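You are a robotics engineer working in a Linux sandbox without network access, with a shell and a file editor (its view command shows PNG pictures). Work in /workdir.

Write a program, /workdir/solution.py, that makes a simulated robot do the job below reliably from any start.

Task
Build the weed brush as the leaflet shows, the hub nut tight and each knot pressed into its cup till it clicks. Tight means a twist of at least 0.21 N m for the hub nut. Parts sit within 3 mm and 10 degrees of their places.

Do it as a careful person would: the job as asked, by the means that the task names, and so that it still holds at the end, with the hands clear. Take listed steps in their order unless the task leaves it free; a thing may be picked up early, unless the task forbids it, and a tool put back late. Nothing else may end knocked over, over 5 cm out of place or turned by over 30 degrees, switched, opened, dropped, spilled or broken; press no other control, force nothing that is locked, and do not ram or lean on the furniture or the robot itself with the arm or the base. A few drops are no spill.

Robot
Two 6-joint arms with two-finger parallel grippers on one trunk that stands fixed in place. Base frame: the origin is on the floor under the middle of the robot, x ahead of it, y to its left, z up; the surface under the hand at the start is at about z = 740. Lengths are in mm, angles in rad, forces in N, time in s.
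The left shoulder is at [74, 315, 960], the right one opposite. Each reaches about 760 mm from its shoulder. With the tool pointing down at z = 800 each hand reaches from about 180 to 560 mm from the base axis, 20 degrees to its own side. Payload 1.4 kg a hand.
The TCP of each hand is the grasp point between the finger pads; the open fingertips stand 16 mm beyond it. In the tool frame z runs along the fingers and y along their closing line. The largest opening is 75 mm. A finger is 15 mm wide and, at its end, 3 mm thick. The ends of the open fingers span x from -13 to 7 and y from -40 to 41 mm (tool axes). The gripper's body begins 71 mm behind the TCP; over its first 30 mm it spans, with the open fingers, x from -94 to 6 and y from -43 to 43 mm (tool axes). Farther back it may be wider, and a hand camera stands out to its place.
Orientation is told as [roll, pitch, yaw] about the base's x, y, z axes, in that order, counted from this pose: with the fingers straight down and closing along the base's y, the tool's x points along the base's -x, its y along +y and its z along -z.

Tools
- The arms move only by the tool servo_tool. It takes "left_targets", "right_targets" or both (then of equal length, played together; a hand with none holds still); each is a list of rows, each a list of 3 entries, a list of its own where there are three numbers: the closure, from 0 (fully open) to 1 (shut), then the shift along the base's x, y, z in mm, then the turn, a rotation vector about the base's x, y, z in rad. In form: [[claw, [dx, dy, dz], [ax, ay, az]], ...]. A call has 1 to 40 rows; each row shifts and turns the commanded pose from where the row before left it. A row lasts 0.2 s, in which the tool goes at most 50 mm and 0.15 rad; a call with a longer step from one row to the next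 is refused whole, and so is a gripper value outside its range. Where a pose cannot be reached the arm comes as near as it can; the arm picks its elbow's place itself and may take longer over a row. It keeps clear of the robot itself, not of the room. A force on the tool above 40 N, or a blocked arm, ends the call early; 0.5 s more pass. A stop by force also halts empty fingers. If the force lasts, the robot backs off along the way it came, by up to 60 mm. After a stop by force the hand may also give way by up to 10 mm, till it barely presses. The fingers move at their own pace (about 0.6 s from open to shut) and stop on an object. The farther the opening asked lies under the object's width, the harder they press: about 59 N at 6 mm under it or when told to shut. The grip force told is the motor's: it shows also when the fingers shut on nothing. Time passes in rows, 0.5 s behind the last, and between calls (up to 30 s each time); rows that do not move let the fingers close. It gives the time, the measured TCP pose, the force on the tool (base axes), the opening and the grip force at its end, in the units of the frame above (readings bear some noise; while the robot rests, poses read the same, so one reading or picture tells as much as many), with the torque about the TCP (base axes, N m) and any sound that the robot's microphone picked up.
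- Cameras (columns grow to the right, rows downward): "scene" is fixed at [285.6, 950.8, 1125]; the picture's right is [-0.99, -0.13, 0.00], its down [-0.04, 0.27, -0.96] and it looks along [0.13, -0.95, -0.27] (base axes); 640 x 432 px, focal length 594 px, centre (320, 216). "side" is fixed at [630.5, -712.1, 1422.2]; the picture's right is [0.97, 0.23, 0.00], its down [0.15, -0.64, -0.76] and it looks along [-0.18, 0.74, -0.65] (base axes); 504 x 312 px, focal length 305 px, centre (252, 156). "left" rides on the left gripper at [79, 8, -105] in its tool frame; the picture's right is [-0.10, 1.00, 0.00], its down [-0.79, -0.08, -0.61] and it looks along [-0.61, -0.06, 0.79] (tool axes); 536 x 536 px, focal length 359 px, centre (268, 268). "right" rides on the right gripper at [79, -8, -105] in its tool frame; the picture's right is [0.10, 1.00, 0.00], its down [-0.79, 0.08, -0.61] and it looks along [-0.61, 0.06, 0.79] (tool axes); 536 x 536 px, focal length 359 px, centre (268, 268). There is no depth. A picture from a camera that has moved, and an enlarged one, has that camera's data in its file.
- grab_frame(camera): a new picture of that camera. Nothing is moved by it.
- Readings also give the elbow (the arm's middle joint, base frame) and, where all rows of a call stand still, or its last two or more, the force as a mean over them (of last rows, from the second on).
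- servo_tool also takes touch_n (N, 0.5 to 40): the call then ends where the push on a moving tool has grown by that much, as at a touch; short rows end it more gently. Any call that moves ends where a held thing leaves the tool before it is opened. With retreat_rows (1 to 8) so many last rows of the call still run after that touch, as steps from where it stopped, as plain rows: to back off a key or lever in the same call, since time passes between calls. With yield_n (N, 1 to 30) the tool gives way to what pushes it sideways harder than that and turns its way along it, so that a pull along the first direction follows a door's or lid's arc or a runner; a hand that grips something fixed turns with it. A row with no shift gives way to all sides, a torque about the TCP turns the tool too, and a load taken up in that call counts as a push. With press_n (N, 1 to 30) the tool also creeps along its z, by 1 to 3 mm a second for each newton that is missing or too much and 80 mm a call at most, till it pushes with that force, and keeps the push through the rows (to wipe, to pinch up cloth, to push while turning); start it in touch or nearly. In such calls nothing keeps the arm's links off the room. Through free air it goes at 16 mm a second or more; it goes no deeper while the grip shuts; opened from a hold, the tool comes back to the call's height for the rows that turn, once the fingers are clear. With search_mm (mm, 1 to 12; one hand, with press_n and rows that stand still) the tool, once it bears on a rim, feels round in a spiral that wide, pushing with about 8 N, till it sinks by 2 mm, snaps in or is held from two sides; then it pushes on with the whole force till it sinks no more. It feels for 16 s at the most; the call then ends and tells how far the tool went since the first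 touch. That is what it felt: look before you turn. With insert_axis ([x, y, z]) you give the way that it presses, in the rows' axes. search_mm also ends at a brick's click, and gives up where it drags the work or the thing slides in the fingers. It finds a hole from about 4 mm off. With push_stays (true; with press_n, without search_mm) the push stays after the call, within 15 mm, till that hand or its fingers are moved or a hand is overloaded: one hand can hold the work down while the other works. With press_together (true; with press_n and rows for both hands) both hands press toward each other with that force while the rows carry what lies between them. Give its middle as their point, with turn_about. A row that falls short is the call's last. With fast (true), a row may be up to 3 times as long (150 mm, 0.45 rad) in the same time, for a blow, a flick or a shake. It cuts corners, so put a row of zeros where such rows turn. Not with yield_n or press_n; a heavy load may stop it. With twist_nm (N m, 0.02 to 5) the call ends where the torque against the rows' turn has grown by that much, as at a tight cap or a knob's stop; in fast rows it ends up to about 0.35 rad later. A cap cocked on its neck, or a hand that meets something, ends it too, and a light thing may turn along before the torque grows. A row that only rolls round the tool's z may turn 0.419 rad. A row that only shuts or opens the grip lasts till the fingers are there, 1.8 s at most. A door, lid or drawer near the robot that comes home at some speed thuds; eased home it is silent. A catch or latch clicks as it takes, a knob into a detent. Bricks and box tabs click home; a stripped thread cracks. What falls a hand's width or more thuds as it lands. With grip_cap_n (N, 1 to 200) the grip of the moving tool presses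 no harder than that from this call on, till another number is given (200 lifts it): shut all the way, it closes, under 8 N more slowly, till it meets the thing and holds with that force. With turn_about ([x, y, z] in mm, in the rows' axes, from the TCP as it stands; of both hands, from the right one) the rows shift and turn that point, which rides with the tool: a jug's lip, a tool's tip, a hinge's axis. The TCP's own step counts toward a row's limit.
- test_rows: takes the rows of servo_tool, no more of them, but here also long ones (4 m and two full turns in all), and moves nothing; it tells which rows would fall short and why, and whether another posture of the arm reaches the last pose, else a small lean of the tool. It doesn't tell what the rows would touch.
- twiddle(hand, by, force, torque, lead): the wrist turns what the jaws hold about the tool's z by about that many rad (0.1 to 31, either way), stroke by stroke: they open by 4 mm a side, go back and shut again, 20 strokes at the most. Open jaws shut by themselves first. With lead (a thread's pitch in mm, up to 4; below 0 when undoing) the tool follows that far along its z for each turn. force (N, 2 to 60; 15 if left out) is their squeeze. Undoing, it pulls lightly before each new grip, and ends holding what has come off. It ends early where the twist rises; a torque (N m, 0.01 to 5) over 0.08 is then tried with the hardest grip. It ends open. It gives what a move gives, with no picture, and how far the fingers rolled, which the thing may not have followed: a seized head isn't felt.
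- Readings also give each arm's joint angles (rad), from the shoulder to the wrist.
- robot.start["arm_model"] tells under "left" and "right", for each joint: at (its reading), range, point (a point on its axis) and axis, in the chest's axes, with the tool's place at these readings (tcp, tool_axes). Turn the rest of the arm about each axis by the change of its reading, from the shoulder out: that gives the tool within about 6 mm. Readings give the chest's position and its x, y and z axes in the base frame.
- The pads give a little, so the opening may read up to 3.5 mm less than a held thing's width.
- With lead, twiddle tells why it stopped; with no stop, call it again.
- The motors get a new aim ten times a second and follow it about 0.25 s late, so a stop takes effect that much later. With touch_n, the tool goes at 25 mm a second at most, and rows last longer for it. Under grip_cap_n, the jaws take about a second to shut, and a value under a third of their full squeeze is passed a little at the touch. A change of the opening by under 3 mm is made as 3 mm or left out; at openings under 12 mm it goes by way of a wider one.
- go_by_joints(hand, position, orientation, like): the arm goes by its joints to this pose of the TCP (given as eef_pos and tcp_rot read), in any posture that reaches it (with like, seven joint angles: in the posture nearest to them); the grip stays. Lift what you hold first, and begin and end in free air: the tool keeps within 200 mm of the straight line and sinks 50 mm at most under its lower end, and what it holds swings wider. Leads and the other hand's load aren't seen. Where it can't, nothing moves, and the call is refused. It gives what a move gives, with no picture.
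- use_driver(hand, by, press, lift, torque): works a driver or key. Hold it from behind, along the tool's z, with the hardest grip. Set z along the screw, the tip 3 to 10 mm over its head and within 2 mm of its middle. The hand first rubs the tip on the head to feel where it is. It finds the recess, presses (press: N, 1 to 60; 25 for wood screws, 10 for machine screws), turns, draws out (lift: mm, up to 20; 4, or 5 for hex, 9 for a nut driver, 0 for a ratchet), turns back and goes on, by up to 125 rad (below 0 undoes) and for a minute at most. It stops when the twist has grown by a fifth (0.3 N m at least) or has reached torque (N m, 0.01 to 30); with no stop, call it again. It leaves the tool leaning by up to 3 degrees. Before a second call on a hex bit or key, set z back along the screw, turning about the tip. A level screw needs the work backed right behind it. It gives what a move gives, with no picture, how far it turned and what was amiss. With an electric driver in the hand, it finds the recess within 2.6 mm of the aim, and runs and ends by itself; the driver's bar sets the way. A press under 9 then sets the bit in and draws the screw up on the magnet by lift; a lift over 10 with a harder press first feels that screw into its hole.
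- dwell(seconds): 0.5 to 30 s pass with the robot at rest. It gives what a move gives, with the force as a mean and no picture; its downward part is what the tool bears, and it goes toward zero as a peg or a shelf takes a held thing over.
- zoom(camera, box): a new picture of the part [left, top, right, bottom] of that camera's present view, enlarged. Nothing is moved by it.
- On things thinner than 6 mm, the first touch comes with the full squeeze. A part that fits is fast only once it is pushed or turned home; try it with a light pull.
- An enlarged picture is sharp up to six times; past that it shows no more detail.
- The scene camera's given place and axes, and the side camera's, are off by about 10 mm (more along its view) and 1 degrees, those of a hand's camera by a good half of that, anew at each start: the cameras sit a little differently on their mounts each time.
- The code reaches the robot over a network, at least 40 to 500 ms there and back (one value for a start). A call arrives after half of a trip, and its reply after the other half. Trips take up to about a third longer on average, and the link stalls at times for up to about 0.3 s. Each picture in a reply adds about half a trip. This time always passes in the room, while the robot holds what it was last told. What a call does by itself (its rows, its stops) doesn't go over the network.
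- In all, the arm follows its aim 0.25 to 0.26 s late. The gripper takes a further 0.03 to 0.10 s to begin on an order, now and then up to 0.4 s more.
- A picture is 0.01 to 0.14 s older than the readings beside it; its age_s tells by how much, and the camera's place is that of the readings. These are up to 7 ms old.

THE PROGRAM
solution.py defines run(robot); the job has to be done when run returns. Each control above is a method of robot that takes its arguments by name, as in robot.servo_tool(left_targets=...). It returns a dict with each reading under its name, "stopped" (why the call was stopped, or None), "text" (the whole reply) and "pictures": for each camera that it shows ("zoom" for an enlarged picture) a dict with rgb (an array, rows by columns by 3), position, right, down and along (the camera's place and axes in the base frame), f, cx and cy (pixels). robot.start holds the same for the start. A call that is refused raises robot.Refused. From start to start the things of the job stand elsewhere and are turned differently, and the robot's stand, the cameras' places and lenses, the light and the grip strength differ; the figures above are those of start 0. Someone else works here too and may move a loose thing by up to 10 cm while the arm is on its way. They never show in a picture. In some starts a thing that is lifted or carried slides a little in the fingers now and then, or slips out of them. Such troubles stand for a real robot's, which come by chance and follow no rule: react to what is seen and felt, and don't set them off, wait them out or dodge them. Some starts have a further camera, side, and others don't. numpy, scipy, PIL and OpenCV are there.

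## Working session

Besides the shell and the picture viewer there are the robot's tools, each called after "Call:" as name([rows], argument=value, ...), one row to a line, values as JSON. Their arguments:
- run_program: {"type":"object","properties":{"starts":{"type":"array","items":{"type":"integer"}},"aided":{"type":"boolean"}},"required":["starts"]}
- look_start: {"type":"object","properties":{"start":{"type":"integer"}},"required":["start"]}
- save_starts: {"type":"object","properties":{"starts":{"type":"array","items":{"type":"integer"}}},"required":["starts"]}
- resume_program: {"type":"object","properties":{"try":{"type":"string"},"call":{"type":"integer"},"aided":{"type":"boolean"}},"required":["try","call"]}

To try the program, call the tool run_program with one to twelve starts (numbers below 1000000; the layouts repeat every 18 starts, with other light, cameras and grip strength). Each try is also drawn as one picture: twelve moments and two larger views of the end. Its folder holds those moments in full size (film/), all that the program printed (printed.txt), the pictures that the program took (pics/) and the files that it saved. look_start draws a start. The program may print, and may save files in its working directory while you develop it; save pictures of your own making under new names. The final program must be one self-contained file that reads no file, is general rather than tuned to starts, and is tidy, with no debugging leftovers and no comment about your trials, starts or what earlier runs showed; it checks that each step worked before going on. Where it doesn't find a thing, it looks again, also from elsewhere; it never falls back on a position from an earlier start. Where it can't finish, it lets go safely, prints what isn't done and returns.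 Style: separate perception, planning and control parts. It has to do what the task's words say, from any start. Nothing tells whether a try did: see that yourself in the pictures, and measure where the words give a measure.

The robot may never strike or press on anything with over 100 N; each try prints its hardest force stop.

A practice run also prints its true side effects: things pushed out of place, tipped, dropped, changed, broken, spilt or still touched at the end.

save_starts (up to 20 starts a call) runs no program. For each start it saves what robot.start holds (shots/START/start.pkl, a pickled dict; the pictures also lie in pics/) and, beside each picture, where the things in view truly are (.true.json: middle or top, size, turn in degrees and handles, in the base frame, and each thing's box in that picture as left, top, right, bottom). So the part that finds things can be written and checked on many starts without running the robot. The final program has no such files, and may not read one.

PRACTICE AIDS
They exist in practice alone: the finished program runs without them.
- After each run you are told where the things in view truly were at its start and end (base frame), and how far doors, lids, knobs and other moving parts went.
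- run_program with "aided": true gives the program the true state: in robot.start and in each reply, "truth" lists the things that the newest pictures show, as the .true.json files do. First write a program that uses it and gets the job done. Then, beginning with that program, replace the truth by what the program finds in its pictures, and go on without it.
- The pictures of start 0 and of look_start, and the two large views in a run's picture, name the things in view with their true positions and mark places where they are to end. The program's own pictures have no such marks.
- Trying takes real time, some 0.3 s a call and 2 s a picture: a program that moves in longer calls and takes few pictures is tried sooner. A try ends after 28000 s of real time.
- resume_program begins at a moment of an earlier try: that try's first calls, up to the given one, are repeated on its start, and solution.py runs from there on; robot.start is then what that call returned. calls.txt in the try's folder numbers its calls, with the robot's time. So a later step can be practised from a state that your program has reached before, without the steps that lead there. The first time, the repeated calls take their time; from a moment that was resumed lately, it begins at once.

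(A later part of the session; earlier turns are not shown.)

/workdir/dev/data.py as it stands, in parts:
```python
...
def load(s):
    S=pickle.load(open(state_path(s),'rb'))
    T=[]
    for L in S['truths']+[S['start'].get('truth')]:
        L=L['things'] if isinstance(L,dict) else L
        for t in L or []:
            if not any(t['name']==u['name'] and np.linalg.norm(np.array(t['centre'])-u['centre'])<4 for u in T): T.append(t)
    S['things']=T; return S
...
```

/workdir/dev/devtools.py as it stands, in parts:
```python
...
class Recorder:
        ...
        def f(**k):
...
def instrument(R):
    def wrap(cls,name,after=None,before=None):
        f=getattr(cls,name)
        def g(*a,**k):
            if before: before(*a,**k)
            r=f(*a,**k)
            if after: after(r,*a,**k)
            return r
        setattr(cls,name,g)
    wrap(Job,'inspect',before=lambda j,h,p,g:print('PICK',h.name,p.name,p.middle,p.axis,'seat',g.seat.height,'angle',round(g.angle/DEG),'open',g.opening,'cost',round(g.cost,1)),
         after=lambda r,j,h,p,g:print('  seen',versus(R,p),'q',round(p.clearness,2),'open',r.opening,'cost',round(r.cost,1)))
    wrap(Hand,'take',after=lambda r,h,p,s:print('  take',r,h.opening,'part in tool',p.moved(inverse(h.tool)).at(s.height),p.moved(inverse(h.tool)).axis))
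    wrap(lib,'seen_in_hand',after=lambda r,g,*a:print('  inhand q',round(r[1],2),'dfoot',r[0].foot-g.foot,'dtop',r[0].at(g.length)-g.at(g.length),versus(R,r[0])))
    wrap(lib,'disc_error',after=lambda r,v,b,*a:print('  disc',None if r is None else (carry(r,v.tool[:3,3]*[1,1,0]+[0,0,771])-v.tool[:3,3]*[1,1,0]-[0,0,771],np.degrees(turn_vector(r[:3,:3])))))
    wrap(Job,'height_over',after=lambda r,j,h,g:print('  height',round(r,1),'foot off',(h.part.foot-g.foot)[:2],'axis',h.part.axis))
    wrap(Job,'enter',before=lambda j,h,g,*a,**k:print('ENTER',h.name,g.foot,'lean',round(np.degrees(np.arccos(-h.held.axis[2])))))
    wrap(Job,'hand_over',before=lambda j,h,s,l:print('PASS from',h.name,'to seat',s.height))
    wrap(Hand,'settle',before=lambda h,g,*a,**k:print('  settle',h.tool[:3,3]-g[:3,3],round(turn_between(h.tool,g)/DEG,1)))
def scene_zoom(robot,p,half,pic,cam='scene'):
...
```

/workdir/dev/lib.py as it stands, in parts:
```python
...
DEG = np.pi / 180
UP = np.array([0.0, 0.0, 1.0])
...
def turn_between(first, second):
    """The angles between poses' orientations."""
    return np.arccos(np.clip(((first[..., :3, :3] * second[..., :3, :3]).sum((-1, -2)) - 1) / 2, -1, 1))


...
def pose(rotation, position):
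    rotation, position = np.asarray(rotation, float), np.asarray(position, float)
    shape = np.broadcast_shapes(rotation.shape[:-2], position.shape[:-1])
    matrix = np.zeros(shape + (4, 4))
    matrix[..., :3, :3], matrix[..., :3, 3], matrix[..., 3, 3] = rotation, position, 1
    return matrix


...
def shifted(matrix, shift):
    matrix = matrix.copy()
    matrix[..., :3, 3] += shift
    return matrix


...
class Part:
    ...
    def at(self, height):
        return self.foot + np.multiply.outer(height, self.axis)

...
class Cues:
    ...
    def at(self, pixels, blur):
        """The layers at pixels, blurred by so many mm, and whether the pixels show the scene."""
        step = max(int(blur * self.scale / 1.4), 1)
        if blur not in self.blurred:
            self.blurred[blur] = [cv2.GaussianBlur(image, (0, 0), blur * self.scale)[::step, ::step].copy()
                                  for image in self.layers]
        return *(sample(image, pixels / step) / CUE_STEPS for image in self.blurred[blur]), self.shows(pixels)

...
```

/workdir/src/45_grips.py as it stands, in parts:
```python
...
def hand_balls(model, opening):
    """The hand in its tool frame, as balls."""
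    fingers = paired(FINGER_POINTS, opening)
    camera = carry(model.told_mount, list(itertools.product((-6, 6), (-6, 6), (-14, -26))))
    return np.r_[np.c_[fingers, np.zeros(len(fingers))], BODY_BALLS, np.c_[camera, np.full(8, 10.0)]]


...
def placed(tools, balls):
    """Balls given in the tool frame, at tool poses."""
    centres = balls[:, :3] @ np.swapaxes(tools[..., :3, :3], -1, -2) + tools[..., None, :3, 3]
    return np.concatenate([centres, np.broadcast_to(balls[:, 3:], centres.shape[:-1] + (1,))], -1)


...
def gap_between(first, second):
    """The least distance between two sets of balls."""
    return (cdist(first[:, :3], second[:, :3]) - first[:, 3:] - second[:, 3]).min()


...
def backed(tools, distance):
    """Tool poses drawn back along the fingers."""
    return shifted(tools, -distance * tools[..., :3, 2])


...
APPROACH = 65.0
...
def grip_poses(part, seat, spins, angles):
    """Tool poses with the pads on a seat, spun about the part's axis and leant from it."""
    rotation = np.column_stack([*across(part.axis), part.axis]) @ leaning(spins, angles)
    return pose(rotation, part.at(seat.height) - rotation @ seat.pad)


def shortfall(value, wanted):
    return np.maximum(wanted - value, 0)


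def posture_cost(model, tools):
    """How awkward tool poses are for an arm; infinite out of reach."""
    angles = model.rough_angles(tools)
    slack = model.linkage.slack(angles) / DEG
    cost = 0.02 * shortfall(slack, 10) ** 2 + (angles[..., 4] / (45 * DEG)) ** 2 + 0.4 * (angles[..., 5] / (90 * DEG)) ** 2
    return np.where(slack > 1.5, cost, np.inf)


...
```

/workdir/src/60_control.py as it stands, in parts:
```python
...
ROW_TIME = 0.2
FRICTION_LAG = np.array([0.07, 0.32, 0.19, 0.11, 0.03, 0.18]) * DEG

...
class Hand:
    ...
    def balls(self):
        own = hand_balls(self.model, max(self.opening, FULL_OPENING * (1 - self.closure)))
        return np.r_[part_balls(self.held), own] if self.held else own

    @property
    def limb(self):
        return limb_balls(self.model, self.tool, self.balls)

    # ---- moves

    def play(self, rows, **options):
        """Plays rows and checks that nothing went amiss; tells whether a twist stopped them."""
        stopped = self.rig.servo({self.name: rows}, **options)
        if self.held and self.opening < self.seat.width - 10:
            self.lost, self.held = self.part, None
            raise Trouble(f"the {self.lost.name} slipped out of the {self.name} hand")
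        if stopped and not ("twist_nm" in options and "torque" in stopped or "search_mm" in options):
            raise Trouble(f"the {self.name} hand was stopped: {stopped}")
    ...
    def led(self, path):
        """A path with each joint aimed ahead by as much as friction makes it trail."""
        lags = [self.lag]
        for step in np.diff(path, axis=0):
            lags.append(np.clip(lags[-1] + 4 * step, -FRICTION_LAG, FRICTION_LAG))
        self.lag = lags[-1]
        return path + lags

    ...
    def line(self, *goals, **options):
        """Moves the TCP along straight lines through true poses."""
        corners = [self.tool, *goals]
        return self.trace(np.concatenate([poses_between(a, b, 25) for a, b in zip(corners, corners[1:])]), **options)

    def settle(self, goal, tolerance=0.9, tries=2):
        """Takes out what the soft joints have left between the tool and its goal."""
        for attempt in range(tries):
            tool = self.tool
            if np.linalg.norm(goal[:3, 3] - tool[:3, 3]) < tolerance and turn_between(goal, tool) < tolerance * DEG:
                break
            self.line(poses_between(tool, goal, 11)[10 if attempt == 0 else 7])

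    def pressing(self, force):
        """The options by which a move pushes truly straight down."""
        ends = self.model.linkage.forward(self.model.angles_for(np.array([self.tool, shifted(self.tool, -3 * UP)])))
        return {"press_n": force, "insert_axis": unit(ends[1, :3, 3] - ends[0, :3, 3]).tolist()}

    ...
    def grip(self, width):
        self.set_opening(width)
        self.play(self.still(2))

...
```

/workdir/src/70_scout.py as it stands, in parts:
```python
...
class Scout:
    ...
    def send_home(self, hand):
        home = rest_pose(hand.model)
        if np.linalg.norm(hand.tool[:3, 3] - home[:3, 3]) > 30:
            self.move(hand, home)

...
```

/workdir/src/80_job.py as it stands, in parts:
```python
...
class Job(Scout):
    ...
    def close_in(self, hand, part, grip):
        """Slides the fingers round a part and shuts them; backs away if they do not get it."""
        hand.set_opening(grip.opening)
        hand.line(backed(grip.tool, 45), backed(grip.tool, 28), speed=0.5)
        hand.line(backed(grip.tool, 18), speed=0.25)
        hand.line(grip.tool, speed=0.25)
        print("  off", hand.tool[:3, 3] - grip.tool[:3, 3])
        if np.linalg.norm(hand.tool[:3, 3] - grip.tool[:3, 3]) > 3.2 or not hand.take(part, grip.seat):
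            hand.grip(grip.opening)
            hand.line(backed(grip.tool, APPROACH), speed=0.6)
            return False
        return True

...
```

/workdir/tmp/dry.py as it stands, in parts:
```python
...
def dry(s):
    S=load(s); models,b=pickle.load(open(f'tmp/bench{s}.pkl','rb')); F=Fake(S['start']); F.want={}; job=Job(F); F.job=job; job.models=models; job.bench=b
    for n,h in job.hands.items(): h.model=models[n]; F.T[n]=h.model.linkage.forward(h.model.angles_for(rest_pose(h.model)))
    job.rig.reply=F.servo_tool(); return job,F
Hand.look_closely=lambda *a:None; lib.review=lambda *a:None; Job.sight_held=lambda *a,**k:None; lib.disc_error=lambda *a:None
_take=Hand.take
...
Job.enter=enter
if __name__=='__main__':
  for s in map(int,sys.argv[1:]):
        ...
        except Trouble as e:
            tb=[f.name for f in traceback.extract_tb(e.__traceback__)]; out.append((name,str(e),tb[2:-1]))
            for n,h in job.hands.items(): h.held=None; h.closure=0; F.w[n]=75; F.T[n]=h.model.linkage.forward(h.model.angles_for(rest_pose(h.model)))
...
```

```bash
cd /workdir
python3 - <<'E'
p='src/60_control.py'; s=open(p).read()
s=s.replace("lags[-1] + 4 * step","lags[-1] + step")
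s=s.replace("[0.07, 0.32, 0.19, 0.11, 0.03, 0.18]","[0.07, 0.33, 0.21, 0.15, 0.03, 0.18]")
a=s.index("    def settle("); b=s.index("    def pressing(")
s=s[:a]+s[b:]
open(p,'w').write(s)
p='src/45_grips.py'; s=open(p).read()
s=s.replace('''    return np.where(slack > 1.5, cost, np.inf)''','''    return np.where(slack > 1.5, cost + (shortfall(angles[..., 2], 60 * DEG) / (18 * DEG)) ** 2, np.inf)''')
open(p,'w').write(s)
p='dev/devtools.py'; s=open(p).read()
s=s.replace('''    wrap(Hand,'settle',before=lambda h,g,*a,**k:print('  settle',h.tool[:3,3]-g[:3,3],round(turn_between(h.tool,g)/DEG,1)))''','''    wrap(Hand,'line',after=lambda r,h,*g,**k:print('      off',(h.tool[:3,3]-g[-1][:3,3]).round(1),round(turn_between(h.tool,g[-1])/DEG,1),'elbow',round(h.angles[2]/DEG)))''')
open(p,'w').write(s)
p='tmp/dry.py'; s=open(p).read()
s=s.replace("Hand.look_closely=","Hand.led=lambda h,p:p\nHand.look_closely=")
s=s.replace("            tb=[f.name","            if os.environ.get('STOP'): pickle.dump((job.bench,job.models,{n:(h.angles,h.held,h.opening,h.balls) for n,h in job.hands.items()},LAST),open('tmp/fail.pkl','wb')); raise\n            tb=[f.name")
s=s.replace("if __name__","""LAST={}
for nm in ('plan_handover','plan_route'):
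    def mk(nm,f):
        def g(*a): LAST[nm]=a; return f(*a)
        return g
    setattr(lib,nm,mk(nm,getattr(lib,nm)))
if __name__""")
open(p,'w').write(s)
p='src/80_job.py'; s=open(p).read()
s=s.replace('''        print("  off", hand.tool[:3, 3] - grip.tool[:3, 3])
        if np.linalg.norm(hand.tool[:3, 3] - grip.tool[:3, 3]) > 3.2 or not''','''        if hand.off(grip.tool) > 2:
            hand.line(grip.tool)
        if hand.off(grip.tool) > 3.5 or not''')
open(p,'w').write(s)
p='src/60_control.py'; s=open(p).read()
s=s.replace('''    # ---- moves
''','''    def off(self, goal):
        """How far the TCP is from a pose."""
        return np.linalg.norm(goal[:3, 3] - self.tool[:3, 3])

    # ---- moves
''')
open(p,'w').write(s)
p='src/70_scout.py'; s=open(p).read()
s=s.replace("if np.linalg.norm(hand.tool[:3, 3] - home[:3, 3]) > 30:","if hand.off(home) > 30:")
open(p,'w').write(s)
E
python3 build.py; STOP=1 ./py tmp/dry.py 22 2>&1 | tail -2; cat > tmp/ho.py <<'E'
import sys; sys.path.insert(0,'/workdir/dev')
from data import *
b,M,H,LAST=pickle.load(open('tmp/fail.pkl','rb'))
bench,giver,taker,held,width,seat,angles,costs=LAST['plan_handover']
print(giver.hand,held.at(11.5),held.axis,width,costs)
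gb=hand_balls(giver,width+12); spins=np.arange(24)*2*np.pi/24
for a in angles:
    out=[]
    for sp in spins:
        tool=grip_poses(held,seat,sp,a); balls=hand_balls(taker,seat.width+20)
        out.append(min(gap_between(placed(shifted(backed(tool, taking), giving * UP), balls), gb) for taking, giving in ((0, 0), (25, 0), (APPROACH, 0), (0, 20), (0, 50))))
    print(round(a/DEG),np.round(out).astype(int))
E
./py tmp/ho.py
```

```text
    raise Trouble("the hands find no way to meet")
lib.Trouble: the hands find no way to meet
right [ 0.41  0.   11.96] [ 0.82  0.   -0.57] 12.7 [0.53 0.04 0.   0.04 0.16 0.36 0.64 1.   1.44 1.96]
5 [ -8 -13 -19 -23 -22 -24 -25 -25 -25 -15 -13  -6  -9  -7  -2   5  -6 -17 -15  -7   5  -2  -5  -8]
10 [ -9 -11 -23 -23 -19 -26 -25 -23 -23 -19 -12 -10  -8 -11 -10  -5  -6 -15 -17  -6  -5  -8 -11  -9]
15 [-10 -16 -21 -24 -26 -24 -22 -25 -24 -23 -14 -10  -8 -13 -16 -15  -9 -18 -18  -8 -14 -16 -14  -7]
20 [-10 -16 -21 -24 -22 -19 -21 -26 -26 -18 -17  -9 -10 -13 -21 -23 -16 -18 -19 -18 -20 -21 -11  -9]
25 [-11 -14 -21 -24 -16 -11 -12 -17 -21 -21 -14 -13  -9 -12 -21 -23 -21 -21 -24 -25 -24 -17 -13 -10]
30 [-12 -12 -16 -14  -6  -1  -2  -7 -13 -16 -13 -11 -11 -13 -19 -26 -27 -27 -24 -26 -26 -21 -13  -9]
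35 [ -9 -10  -9  -3   5   9   9   4  -3  -7 -10  -9 -11 -12 -22 -24 -21 -27 -26 -24 -26 -18 -11 -13]
40 [ -8  -6   0   7  11  15  19  15   7   0  -4  -7 -11 -14 -16 -23 -29 -34 -36 -27 -24 -18 -16 -11]
45 [ -5   1   6   8  11  15  18  15  11   8  -1  -4  -8 -17 -20 -22 -32 -44 -40 -27 -25 -21 -16  -9]
50 [ -1   9   7   8  11  14  18  14  11   8   6  -2  -7 -14 -24 -25 -27 -42 -41 -25 -24 -22 -13  -7]
```

```bash
cd /workdir; ls; wc -l src/*.py
```

```text
build.py
dev
mont.py
pics
py
runs
shots
solution.py
src
start0
tmp
   264 src/10_base.py
   135 src/15_bench.py
   384 src/20_view.py
   501 src/30_parts.py
    61 src/40_plan.py
   308 src/45_grips.py
   163 src/50_moves.py
   194 src/60_control.py
   128 src/70_scout.py
   174 src/80_job.py
  2312 total
```

```bash
cd /workdir; cat src/10_base.py src/15_bench.py
```

```text
"""Builds the weed brush: drive hub, hub nut, then six white, six brown and six black knots.

The file has five parts: geometry, perception, planning, control and the job itself.
Lengths are in mm and angles in rad. Poses are 4 x 4 matrices in the base frame.
"""
import copy
import functools
import itertools
from dataclasses import dataclass, replace

import cv2
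import numpy as np
from scipy import ndimage
from scipy.optimize import least_squares, minimize
from scipy.spatial.distance import cdist
from scipy.spatial.transform import Rotation

# ======================================================================================
# Geometry: the parts' dimensions, poses and the arms' kinematics
# ======================================================================================

DEG = np.pi / 180
UP = np.array([0.0, 0.0, 1.0])
HANDS = ("left", "right")
SIDE = {"left": 1.0, "right": -1.0}

BOARD_Z = 749.0
BOARD_THICKNESS = 9.0
CUP_TOP = 22.0           # over the board
CUP_HEIGHT = 13.0
CUP_DEPTH = 11.5
HUB_DEPTH = 12.5         # of the seated hub's foot under the cups' rims
THREAD_LENGTH = 8.0      # that the nut travels
THREAD_PITCH = 1.25
CUP_RADIUS = 12.6
DISC_RADIUS = 118.0
SPINDLE_TOP = 40.0       # over the board
_angles = np.r_[np.arange(6) * 60 + 30, np.arange(12) * 30] * DEG
_radii = np.r_[[56.0] * 6, [101.0] * 12]
CUPS = np.c_[_radii * np.cos(_angles), _radii * np.sin(_angles), np.zeros(18)]
CUP_COLOURS = ["white"] * 6 + ["brown", "black"] * 6

# The board's frame has its origin over the spindle, level with the cups' rims; x points to the leaflet.
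RACK_THICKNESS = 12.0
RACKS = np.array([[-35.4, side * 251.0, RACK_THICKNESS - CUP_TOP] for side in (1, -1)])
RACK_HALF = np.array([78.0, 74.0])
HOLES = np.array([rack + [x, y, 0] for rack in RACKS for x in (-60, 0, 60) for y in (-56, 0, 56)])
MARKS = np.r_[CUPS, HOLES]
BOARD_LOW, BOARD_HIGH = np.array([-180.0, -425.0]), np.array([128.0, 425.0])

PEG = np.array([88.0, 88.0])

# Outlines of the parts, which are all round: (height over the foot, radius).
OUTLINES = {"knot": np.array([[0, 7], [24, 7], [61, 12.5]]),
            "hub": np.array([[0, 22], [15, 22.0]]),
            "nut": np.array([[0, 15], [21, 15.0]])}
COLOURS = ("white", "brown", "black")
COUNTS = {"hub": 1, "nut": 1, "knot": len(CUPS)}

FULL_OPENING = 75.0
FINGER_TIP = 16.0        # beyond the TCP


def unit(v):
    v = np.asarray(v, float)
    return v / np.maximum(np.linalg.norm(v, axis=-1, keepdims=True), 1e-9)


def turn(vector):
    """Rotation matrix of a rotation vector."""
    return Rotation.from_rotvec(vector).as_matrix()


def turn_vector(matrix):
    return Rotation.from_matrix(matrix).as_rotvec()


def turn_between(first, second):
    """The angles between poses' orientations."""
    return np.arccos(np.clip(((first[..., :3, :3] * second[..., :3, :3]).sum((-1, -2)) - 1) / 2, -1, 1))


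def about(axis, angle):
    """Rotation matrices about the x, y or z axis (0, 1, 2) for an array of angles."""
    angle = np.asarray(angle, float)
    i, j = (axis + 1) % 3, (axis + 2) % 3
    matrix = np.zeros(angle.shape + (3, 3))
    matrix[..., axis, axis] = 1
    matrix[..., i, i] = matrix[..., j, j] = np.cos(angle)
    matrix[..., j, i] = np.sin(angle)
    matrix[..., i, j] = -np.sin(angle)
    return matrix


def pose(rotation, position):
    rotation, position = np.asarray(rotation, float), np.asarray(position, float)
    shape = np.broadcast_shapes(rotation.shape[:-2], position.shape[:-1])
    matrix = np.zeros(shape + (4, 4))
    matrix[..., :3, :3], matrix[..., :3, 3], matrix[..., 3, 3] = rotation, position, 1
    return matrix


def inverse(matrix):
    return np.linalg.inv(matrix)


def carry(matrix, points):
    """Points given in a frame, expressed in that frame's parent."""
    return np.asarray(points, float) @ matrix[:3, :3].T + matrix[:3, 3]


def shifted(matrix, shift):
    matrix = matrix.copy()
    matrix[..., :3, 3] += shift
    return matrix


def nudged(matrix, step, pivot):
    """A pose turned by step[:3] about a pivot and shifted by step[3:]."""
    rotation = turn(step[:3])
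    return pose(rotation, pivot - rotation @ pivot + step[3:]) @ matrix


def across(axis):
    """Two unit vectors square to an axis and to each other."""
    first = unit(np.cross(axis, UP if abs(axis[2]) < 0.9 else [1.0, 0.0, 0.0]))
    return first, np.cross(axis, first)


def wrap(angle, period=2 * np.pi):
    return (angle + period / 2) % period - period / 2


def leaning(heading, lean=0.0, roll=0.0, tip=0.0):
    """Tool orientation: fingers down, leant toward a heading, tipped sideways and rolled."""
    return about(2, heading) @ about(1, np.pi - np.asarray(lean)) @ about(0, tip) @ about(2, roll)


class Linkage:
    """Closed-form kinematics of an arm.

    The angles are: heading, shoulder, elbow, wrist pitch, wrist tip and roll.
    """

    def __init__(self, model, chest):
        point = np.array(model["point"]) + chest
        axis, at = np.array(model["axis"]), model["at"]
        self.base = np.array([point[0, 0], point[0, 1], point[1, 2]])
        self.shoulder = np.linalg.norm((point[1] - point[0])[:2])
        self.upper = np.linalg.norm(point[3] - point[1])
        forearm = point[4] - point[3]
        self.fore = np.linalg.norm(forearm)
        self.bend = at[1] + at[3] - np.arccos(forearm[2] / self.fore)
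        to_axis = point[5] - point[4]
        link = to_axis - unit(axis[5]) * (to_axis @ unit(axis[5]))
        self.wrist = np.linalg.norm(link)
        self.hand = np.array(model["tool_axes"]) @ (model["tcp"] + chest - point[4] - link)
        ranges = np.array(model["range"])[[0, 1, 3, 4, 5, 6]]
        ranges[0] = np.sort(ranges[0] * axis[0, 2])
        ranges[2, 0] = self.bend
        ranges[4] -= ranges[4].mean()
        self.low, self.high = ranges.T

    def _plane(self, q):
        """Elbow, wrist and flange as (out, up) in the arm's plane."""
        slopes = [q[..., 1], q[..., 1] + q[..., 2] - self.bend, q[..., 1:4].sum(-1)]
        steps = [length * np.stack([np.sin(slope), np.cos(slope)], -1)
                 for length, slope in zip((self.upper, self.fore, self.wrist), slopes)]
        return np.cumsum(steps, axis=0) + [self.shoulder, 0]

    def joints_at(self, q):
        """Places of the elbow, the wrist and the flange."""
        plane = self._plane(q)
        out = plane[..., 0]
        return self.base + np.stack([out * np.cos(q[..., 0]), out * np.sin(q[..., 0]), plane[..., 1]], -1)

    def forward(self, q):
        rotation = about(2, q[..., 0]) @ about(1, q[..., 1:4].sum(-1)) @ about(0, q[..., 4]) @ about(2, q[..., 5])
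        return pose(rotation, self.joints_at(q)[2] + rotation @ self.hand)

    def solve(self, tool):
        """Angles for tool poses; a pose out of reach gets an elbow angle under its range."""
        rotation = tool[..., :3, :3]
        flange = tool[..., :3, 3] - rotation @ self.hand - self.base
        heading = np.arctan2(flange[..., 1], flange[..., 0])
        local = about(2, -heading) @ rotation
        slope = np.arctan2(local[..., 0, 2], local[..., 2, 2]) % (2 * np.pi)
        out = np.hypot(flange[..., 0], flange[..., 1]) - self.shoulder - self.wrist * np.sin(slope)
        up = flange[..., 2] - self.wrist * np.cos(slope)
        cosine = (out ** 2 + up ** 2 - self.upper ** 2 - self.fore ** 2) / (2 * self.upper * self.fore)
        knee = np.arccos(np.clip(cosine, -1, 1))
        shoulder = np.arctan2(out, up) - np.arctan2(self.fore * np.sin(knee), self.upper + self.fore * np.cos(knee))
        elbow = knee + self.bend
        return np.stack([heading, shoulder, elbow - np.maximum(cosine - 1, 0), slope - shoulder - elbow,
                         -np.arcsin(np.clip(local[..., 1, 2], -1, 1)),
                         np.arctan2(local[..., 1, 0], local[..., 1, 1])], -1)

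    def slack(self, q):
        """Distance of the tightest joint from its end; a nearly straight elbow counts as an end."""
        spare = np.array([0, 0, 0.3, 0, 0.3, 0])
        return np.minimum(q - self.low - spare, self.high - q - spare).min(-1)

    def loads(self, q):
        """Gravity's lever on each joint, in arm lengths, about its usual value."""
        elbow, wrist, flange = self._plane(q)[..., 0]
        slope = q[..., 1:4].sum(-1)
        mass = about(1, slope) @ about(0, q[..., 4]) @ about(2, q[..., 5]) @ (self.hand * [1, 1, 0.5])
        hand = flange + mass[..., 0]
        zero = np.zeros_like(hand)
        return np.stack([zero, (elbow + wrist + hand) / 1000 - 1, (wrist + hand - 2 * elbow) / 500 - 1,
                         (hand - wrist) / 150, -np.cos(slope) * mass[..., 1] / 80, zero], -1)


class ArmModel:
    """An arm's true pose from its readings: the trunk's tilt, joint offsets, sag and the camera's mount."""

    def __init__(self, hand, start):
        self.hand = hand
        self.linkage = Linkage(start["arm_model"][hand], np.array(start["chest position"]))
        self.told_mount = inverse(told_tool(start, hand)) @ told_camera(start["pictures"][hand])
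        self.mount = self.told_mount.copy()
        self.stand = np.eye(4)
        self.offset, self.sag, self.shift = np.zeros(6), np.zeros(6), np.zeros(3)

    def true_tool(self, told):
        linkage = self.linkage
        drift = 100 * (linkage.solve(shifted(linkage.forward(told), self.shift / 100)) - told)
        return self.stand @ linkage.forward(told + drift + self.offset + self.sag * linkage.loads(told))

    def rough_angles(self, tool):
        true = self.linkage.solve(shifted(inverse(self.stand) @ tool, -self.shift)) - self.offset
        return true - self.sag * self.linkage.loads(true)

    def angles_for(self, tool):
        """The readings at which the tool truly has this pose."""
        aim = tool
        for _ in range(3):
            miss = (tool - self.true_tool(self.rough_angles(aim)))[..., :3, 3]
            aim = shifted(aim, np.clip(miss, -3, 3))
        return self.rough_angles(aim)

    def slack(self, tool):
        return self.linkage.slack(self.rough_angles(tool))

    def heading_to(self, point):
        return np.arctan2(point[1] - self.linkage.base[1], point[0] - self.linkage.base[0])


def told_tool(reply, hand):
    rotation = Rotation.from_euler("xyz", reply[hand + "_tcp_rot"]).as_matrix()
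    return pose(rotation @ np.diag([-1.0, 1.0, -1.0]), reply[hand + "_eef_pos"])


def told_camera(picture):
    u, _, v = np.linalg.svd(np.array([picture["right"], picture["down"], picture["along"]]).T)
    return pose(u @ v, picture["position"])


def poses_between(first, second, count):
    """Poses along the straight line and the shortest turn from one pose to another."""
    share = np.linspace(0, 1, count)[:, None]
    rotation = turn(share * turn_vector(second[:3, :3] @ first[:3, :3].T)) @ first[:3, :3]
    return pose(rotation, first[:3, 3] + share * (second[:3, 3] - first[:3, 3]))



# ---- the parts and the bench as solids -----------------------------------------------

def corner_distance(*gaps):
    """Signed distance to a solid, from the signed gaps to its faces along square directions."""
    return np.sqrt(sum(np.maximum(gap, 0) ** 2 for gap in gaps)) + np.minimum(functools.reduce(np.maximum, gaps), 0)


def round_distance(shape, foot, axis, points):
    """Signed distance of points from a round part."""
    heights, radii = OUTLINES[shape].T
    offset = points - foot
    height = offset @ axis
    radius = np.sqrt(np.maximum((offset ** 2).sum(-1) - height ** 2, 0))
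    return corner_distance(radius - np.interp(height, heights, radii), abs(height - heights[-1] / 2) - heights[-1] / 2)


@dataclass(eq=False)
class Part:
    """A part where it was last seen. Its axis runs from its foot (a knot's ferrule) to its head."""
    shape: str
    foot: np.ndarray
    axis: np.ndarray
    colour: str = ""
    corner: np.ndarray = None    # the hub: direction of a corner of its hexagon
    fitted: bool = False
    clearness: float = 0.0       # with which it last showed
    failures: int = 0
    tones: tuple = ()            # a knot: its colour against the wood's, in each picture

    @property
    def name(self):
        return f"{self.colour} {self.shape}".strip()

    @property
    def length(self):
        return OUTLINES[self.shape][-1, 0]

    @property
    def middle(self):
        return self.at(self.length / 2)

    def at(self, height):
        return self.foot + np.multiply.outer(height, self.axis)

    def distance(self, points):
        return round_distance(self.shape, self.foot, self.axis, points)

    def surface(self, step=8.0, around=10):
        """Points on the part's side."""
        heights = np.linspace(0, self.length, int(np.ceil(self.length / step)) + 1)
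        angles = np.arange(around) * 2 * np.pi / around
        ring = np.c_[np.cos(angles), np.sin(angles)] @ np.array(across(self.axis))
        radii = np.interp(heights, *OUTLINES[self.shape].T)
        return (self.at(heights)[:, None] + radii[:, None, None] * ring).reshape(-1, 3)

    def moved(self, motion):
        """A copy that a rigid motion has carried along."""
        corner = None if self.corner is None else motion[:3, :3] @ self.corner
        return replace(self, foot=carry(motion, self.foot), axis=motion[:3, :3] @ self.axis, corner=corner)


class Bench:
    """The board and the disc as they stand, and the parts that are not in a hand."""

    def __init__(self, board):
        self.board, self.disc = board, board.copy()
        self.parts = []

    @property
    def marks(self):
        return np.r_[carry(self.disc, CUPS), carry(self.board, HOLES)]

    def listed(self, shape):
        return [part for part in self.parts if part.shape == shape]

    def on_board(self, points):
        """Points in the board's axes: x, y and the height over the board."""
        local = carry(inverse(self.board), points)
        return local[..., 0], local[..., 1], local[..., 2] + CUP_TOP

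    def ground(self, points):
        """Signed distance from the table and the board."""
        x, y, z = self.on_board(points)
        middle, half = (BOARD_HIGH + BOARD_LOW) / 2, (BOARD_HIGH - BOARD_LOW) / 2
        return np.minimum(z + BOARD_THICKNESS, corner_distance(abs(x - middle[0]) - half[0], abs(y) - half[1], z))

    def fixture(self, points):
        """Signed distance from the racks, the pegs and the disc with its cups and spindle."""
        x, y, z = self.on_board(points)
        rack = corner_distance(abs(x - RACKS[0, 0]) - RACK_HALF[0], abs(abs(y) - RACKS[0, 1]) - RACK_HALF[1],
                               z - RACK_THICKNESS)
        peg = corner_distance(np.hypot(abs(x) - PEG[0], abs(y) - PEG[1]) - 4, z - 11)
        local = carry(inverse(self.disc), points)
        radius, angle = np.hypot(local[..., 0], local[..., 1]), np.arctan2(local[..., 1], local[..., 0])
        inner = radius < 78.5
        ring = np.where(inner, 56.0, 101.0)
        apart = np.where(inner, wrap(angle - np.pi / 6, np.pi / 3), wrap(angle, np.pi / 6))
        to_cup = np.sqrt(np.maximum(radius ** 2 + ring ** 2 - 2 * radius * ring * np.cos(apart), 0))
        return functools.reduce(np.minimum, [
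            rack, peg, corner_distance(radius - DISC_RADIUS, z - CUP_TOP + CUP_HEIGHT),
            corner_distance(to_cup - CUP_RADIUS, z - CUP_TOP), corner_distance(radius - 9, z - SPINDLE_TOP)])

    def surroundings(self, points):
        """Distance from the leaflet, from whatever lies beyond the board's ends, and from the robot's trunk."""
        x, y, z = self.on_board(points)
        leaflet = corner_distance((145 + 0.45 * z - x) / 1.1, abs(y) - 260, z - 260)
        beyond = corner_distance(455 + 0.15 * z - abs(y), z - 130)
        trunk = corner_distance(points[..., 0] - 155, abs(points[..., 1]) - 430, abs(points[..., 2] - 830) - 35)
        return functools.reduce(np.minimum, [leaflet, beyond, trunk])

    def support(self, points):
        """Signed distance from all that a part can rest on."""
        return np.minimum(self.ground(points), self.fixture(points))

    def level(self, points):
        """Height of the flat surface under points: the table, the board, a rack or the disc."""
        x, y, z = self.on_board(points)
        board = (x > BOARD_LOW[0]) & (x < BOARD_HIGH[0]) & (abs(y) < BOARD_HIGH[1])
        rack = (abs(x - RACKS[0, 0]) < RACK_HALF[0]) & (abs(abs(y) - RACKS[0, 1]) < RACK_HALF[1])
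        return BOARD_Z + np.select([np.hypot(x, y) < DISC_RADIUS, rack, board],
                                   [CUP_TOP - CUP_HEIGHT + 1, RACK_THICKNESS, 0], -BOARD_THICKNESS)

    def others(self, points, parts=None, reach=25.0):
        """Signed distance from some or all of the parts, up to a reach."""
        flat = points.reshape(-1, 3)
        distance = np.full(len(flat), reach)
        low, high = flat.min(0), flat.max(0)
        for part in self.parts if parts is None else parts:
            middle, radius = part.middle, part.length / 2 + 22 + reach
            if (middle + radius > low).all() and (middle - radius < high).all():
                near = np.flatnonzero(((flat - middle) ** 2).sum(1) < radius ** 2)
                distance[near] = np.minimum(distance[near], part.distance(flat[near]))
        return distance.reshape(points.shape[:-1])
```

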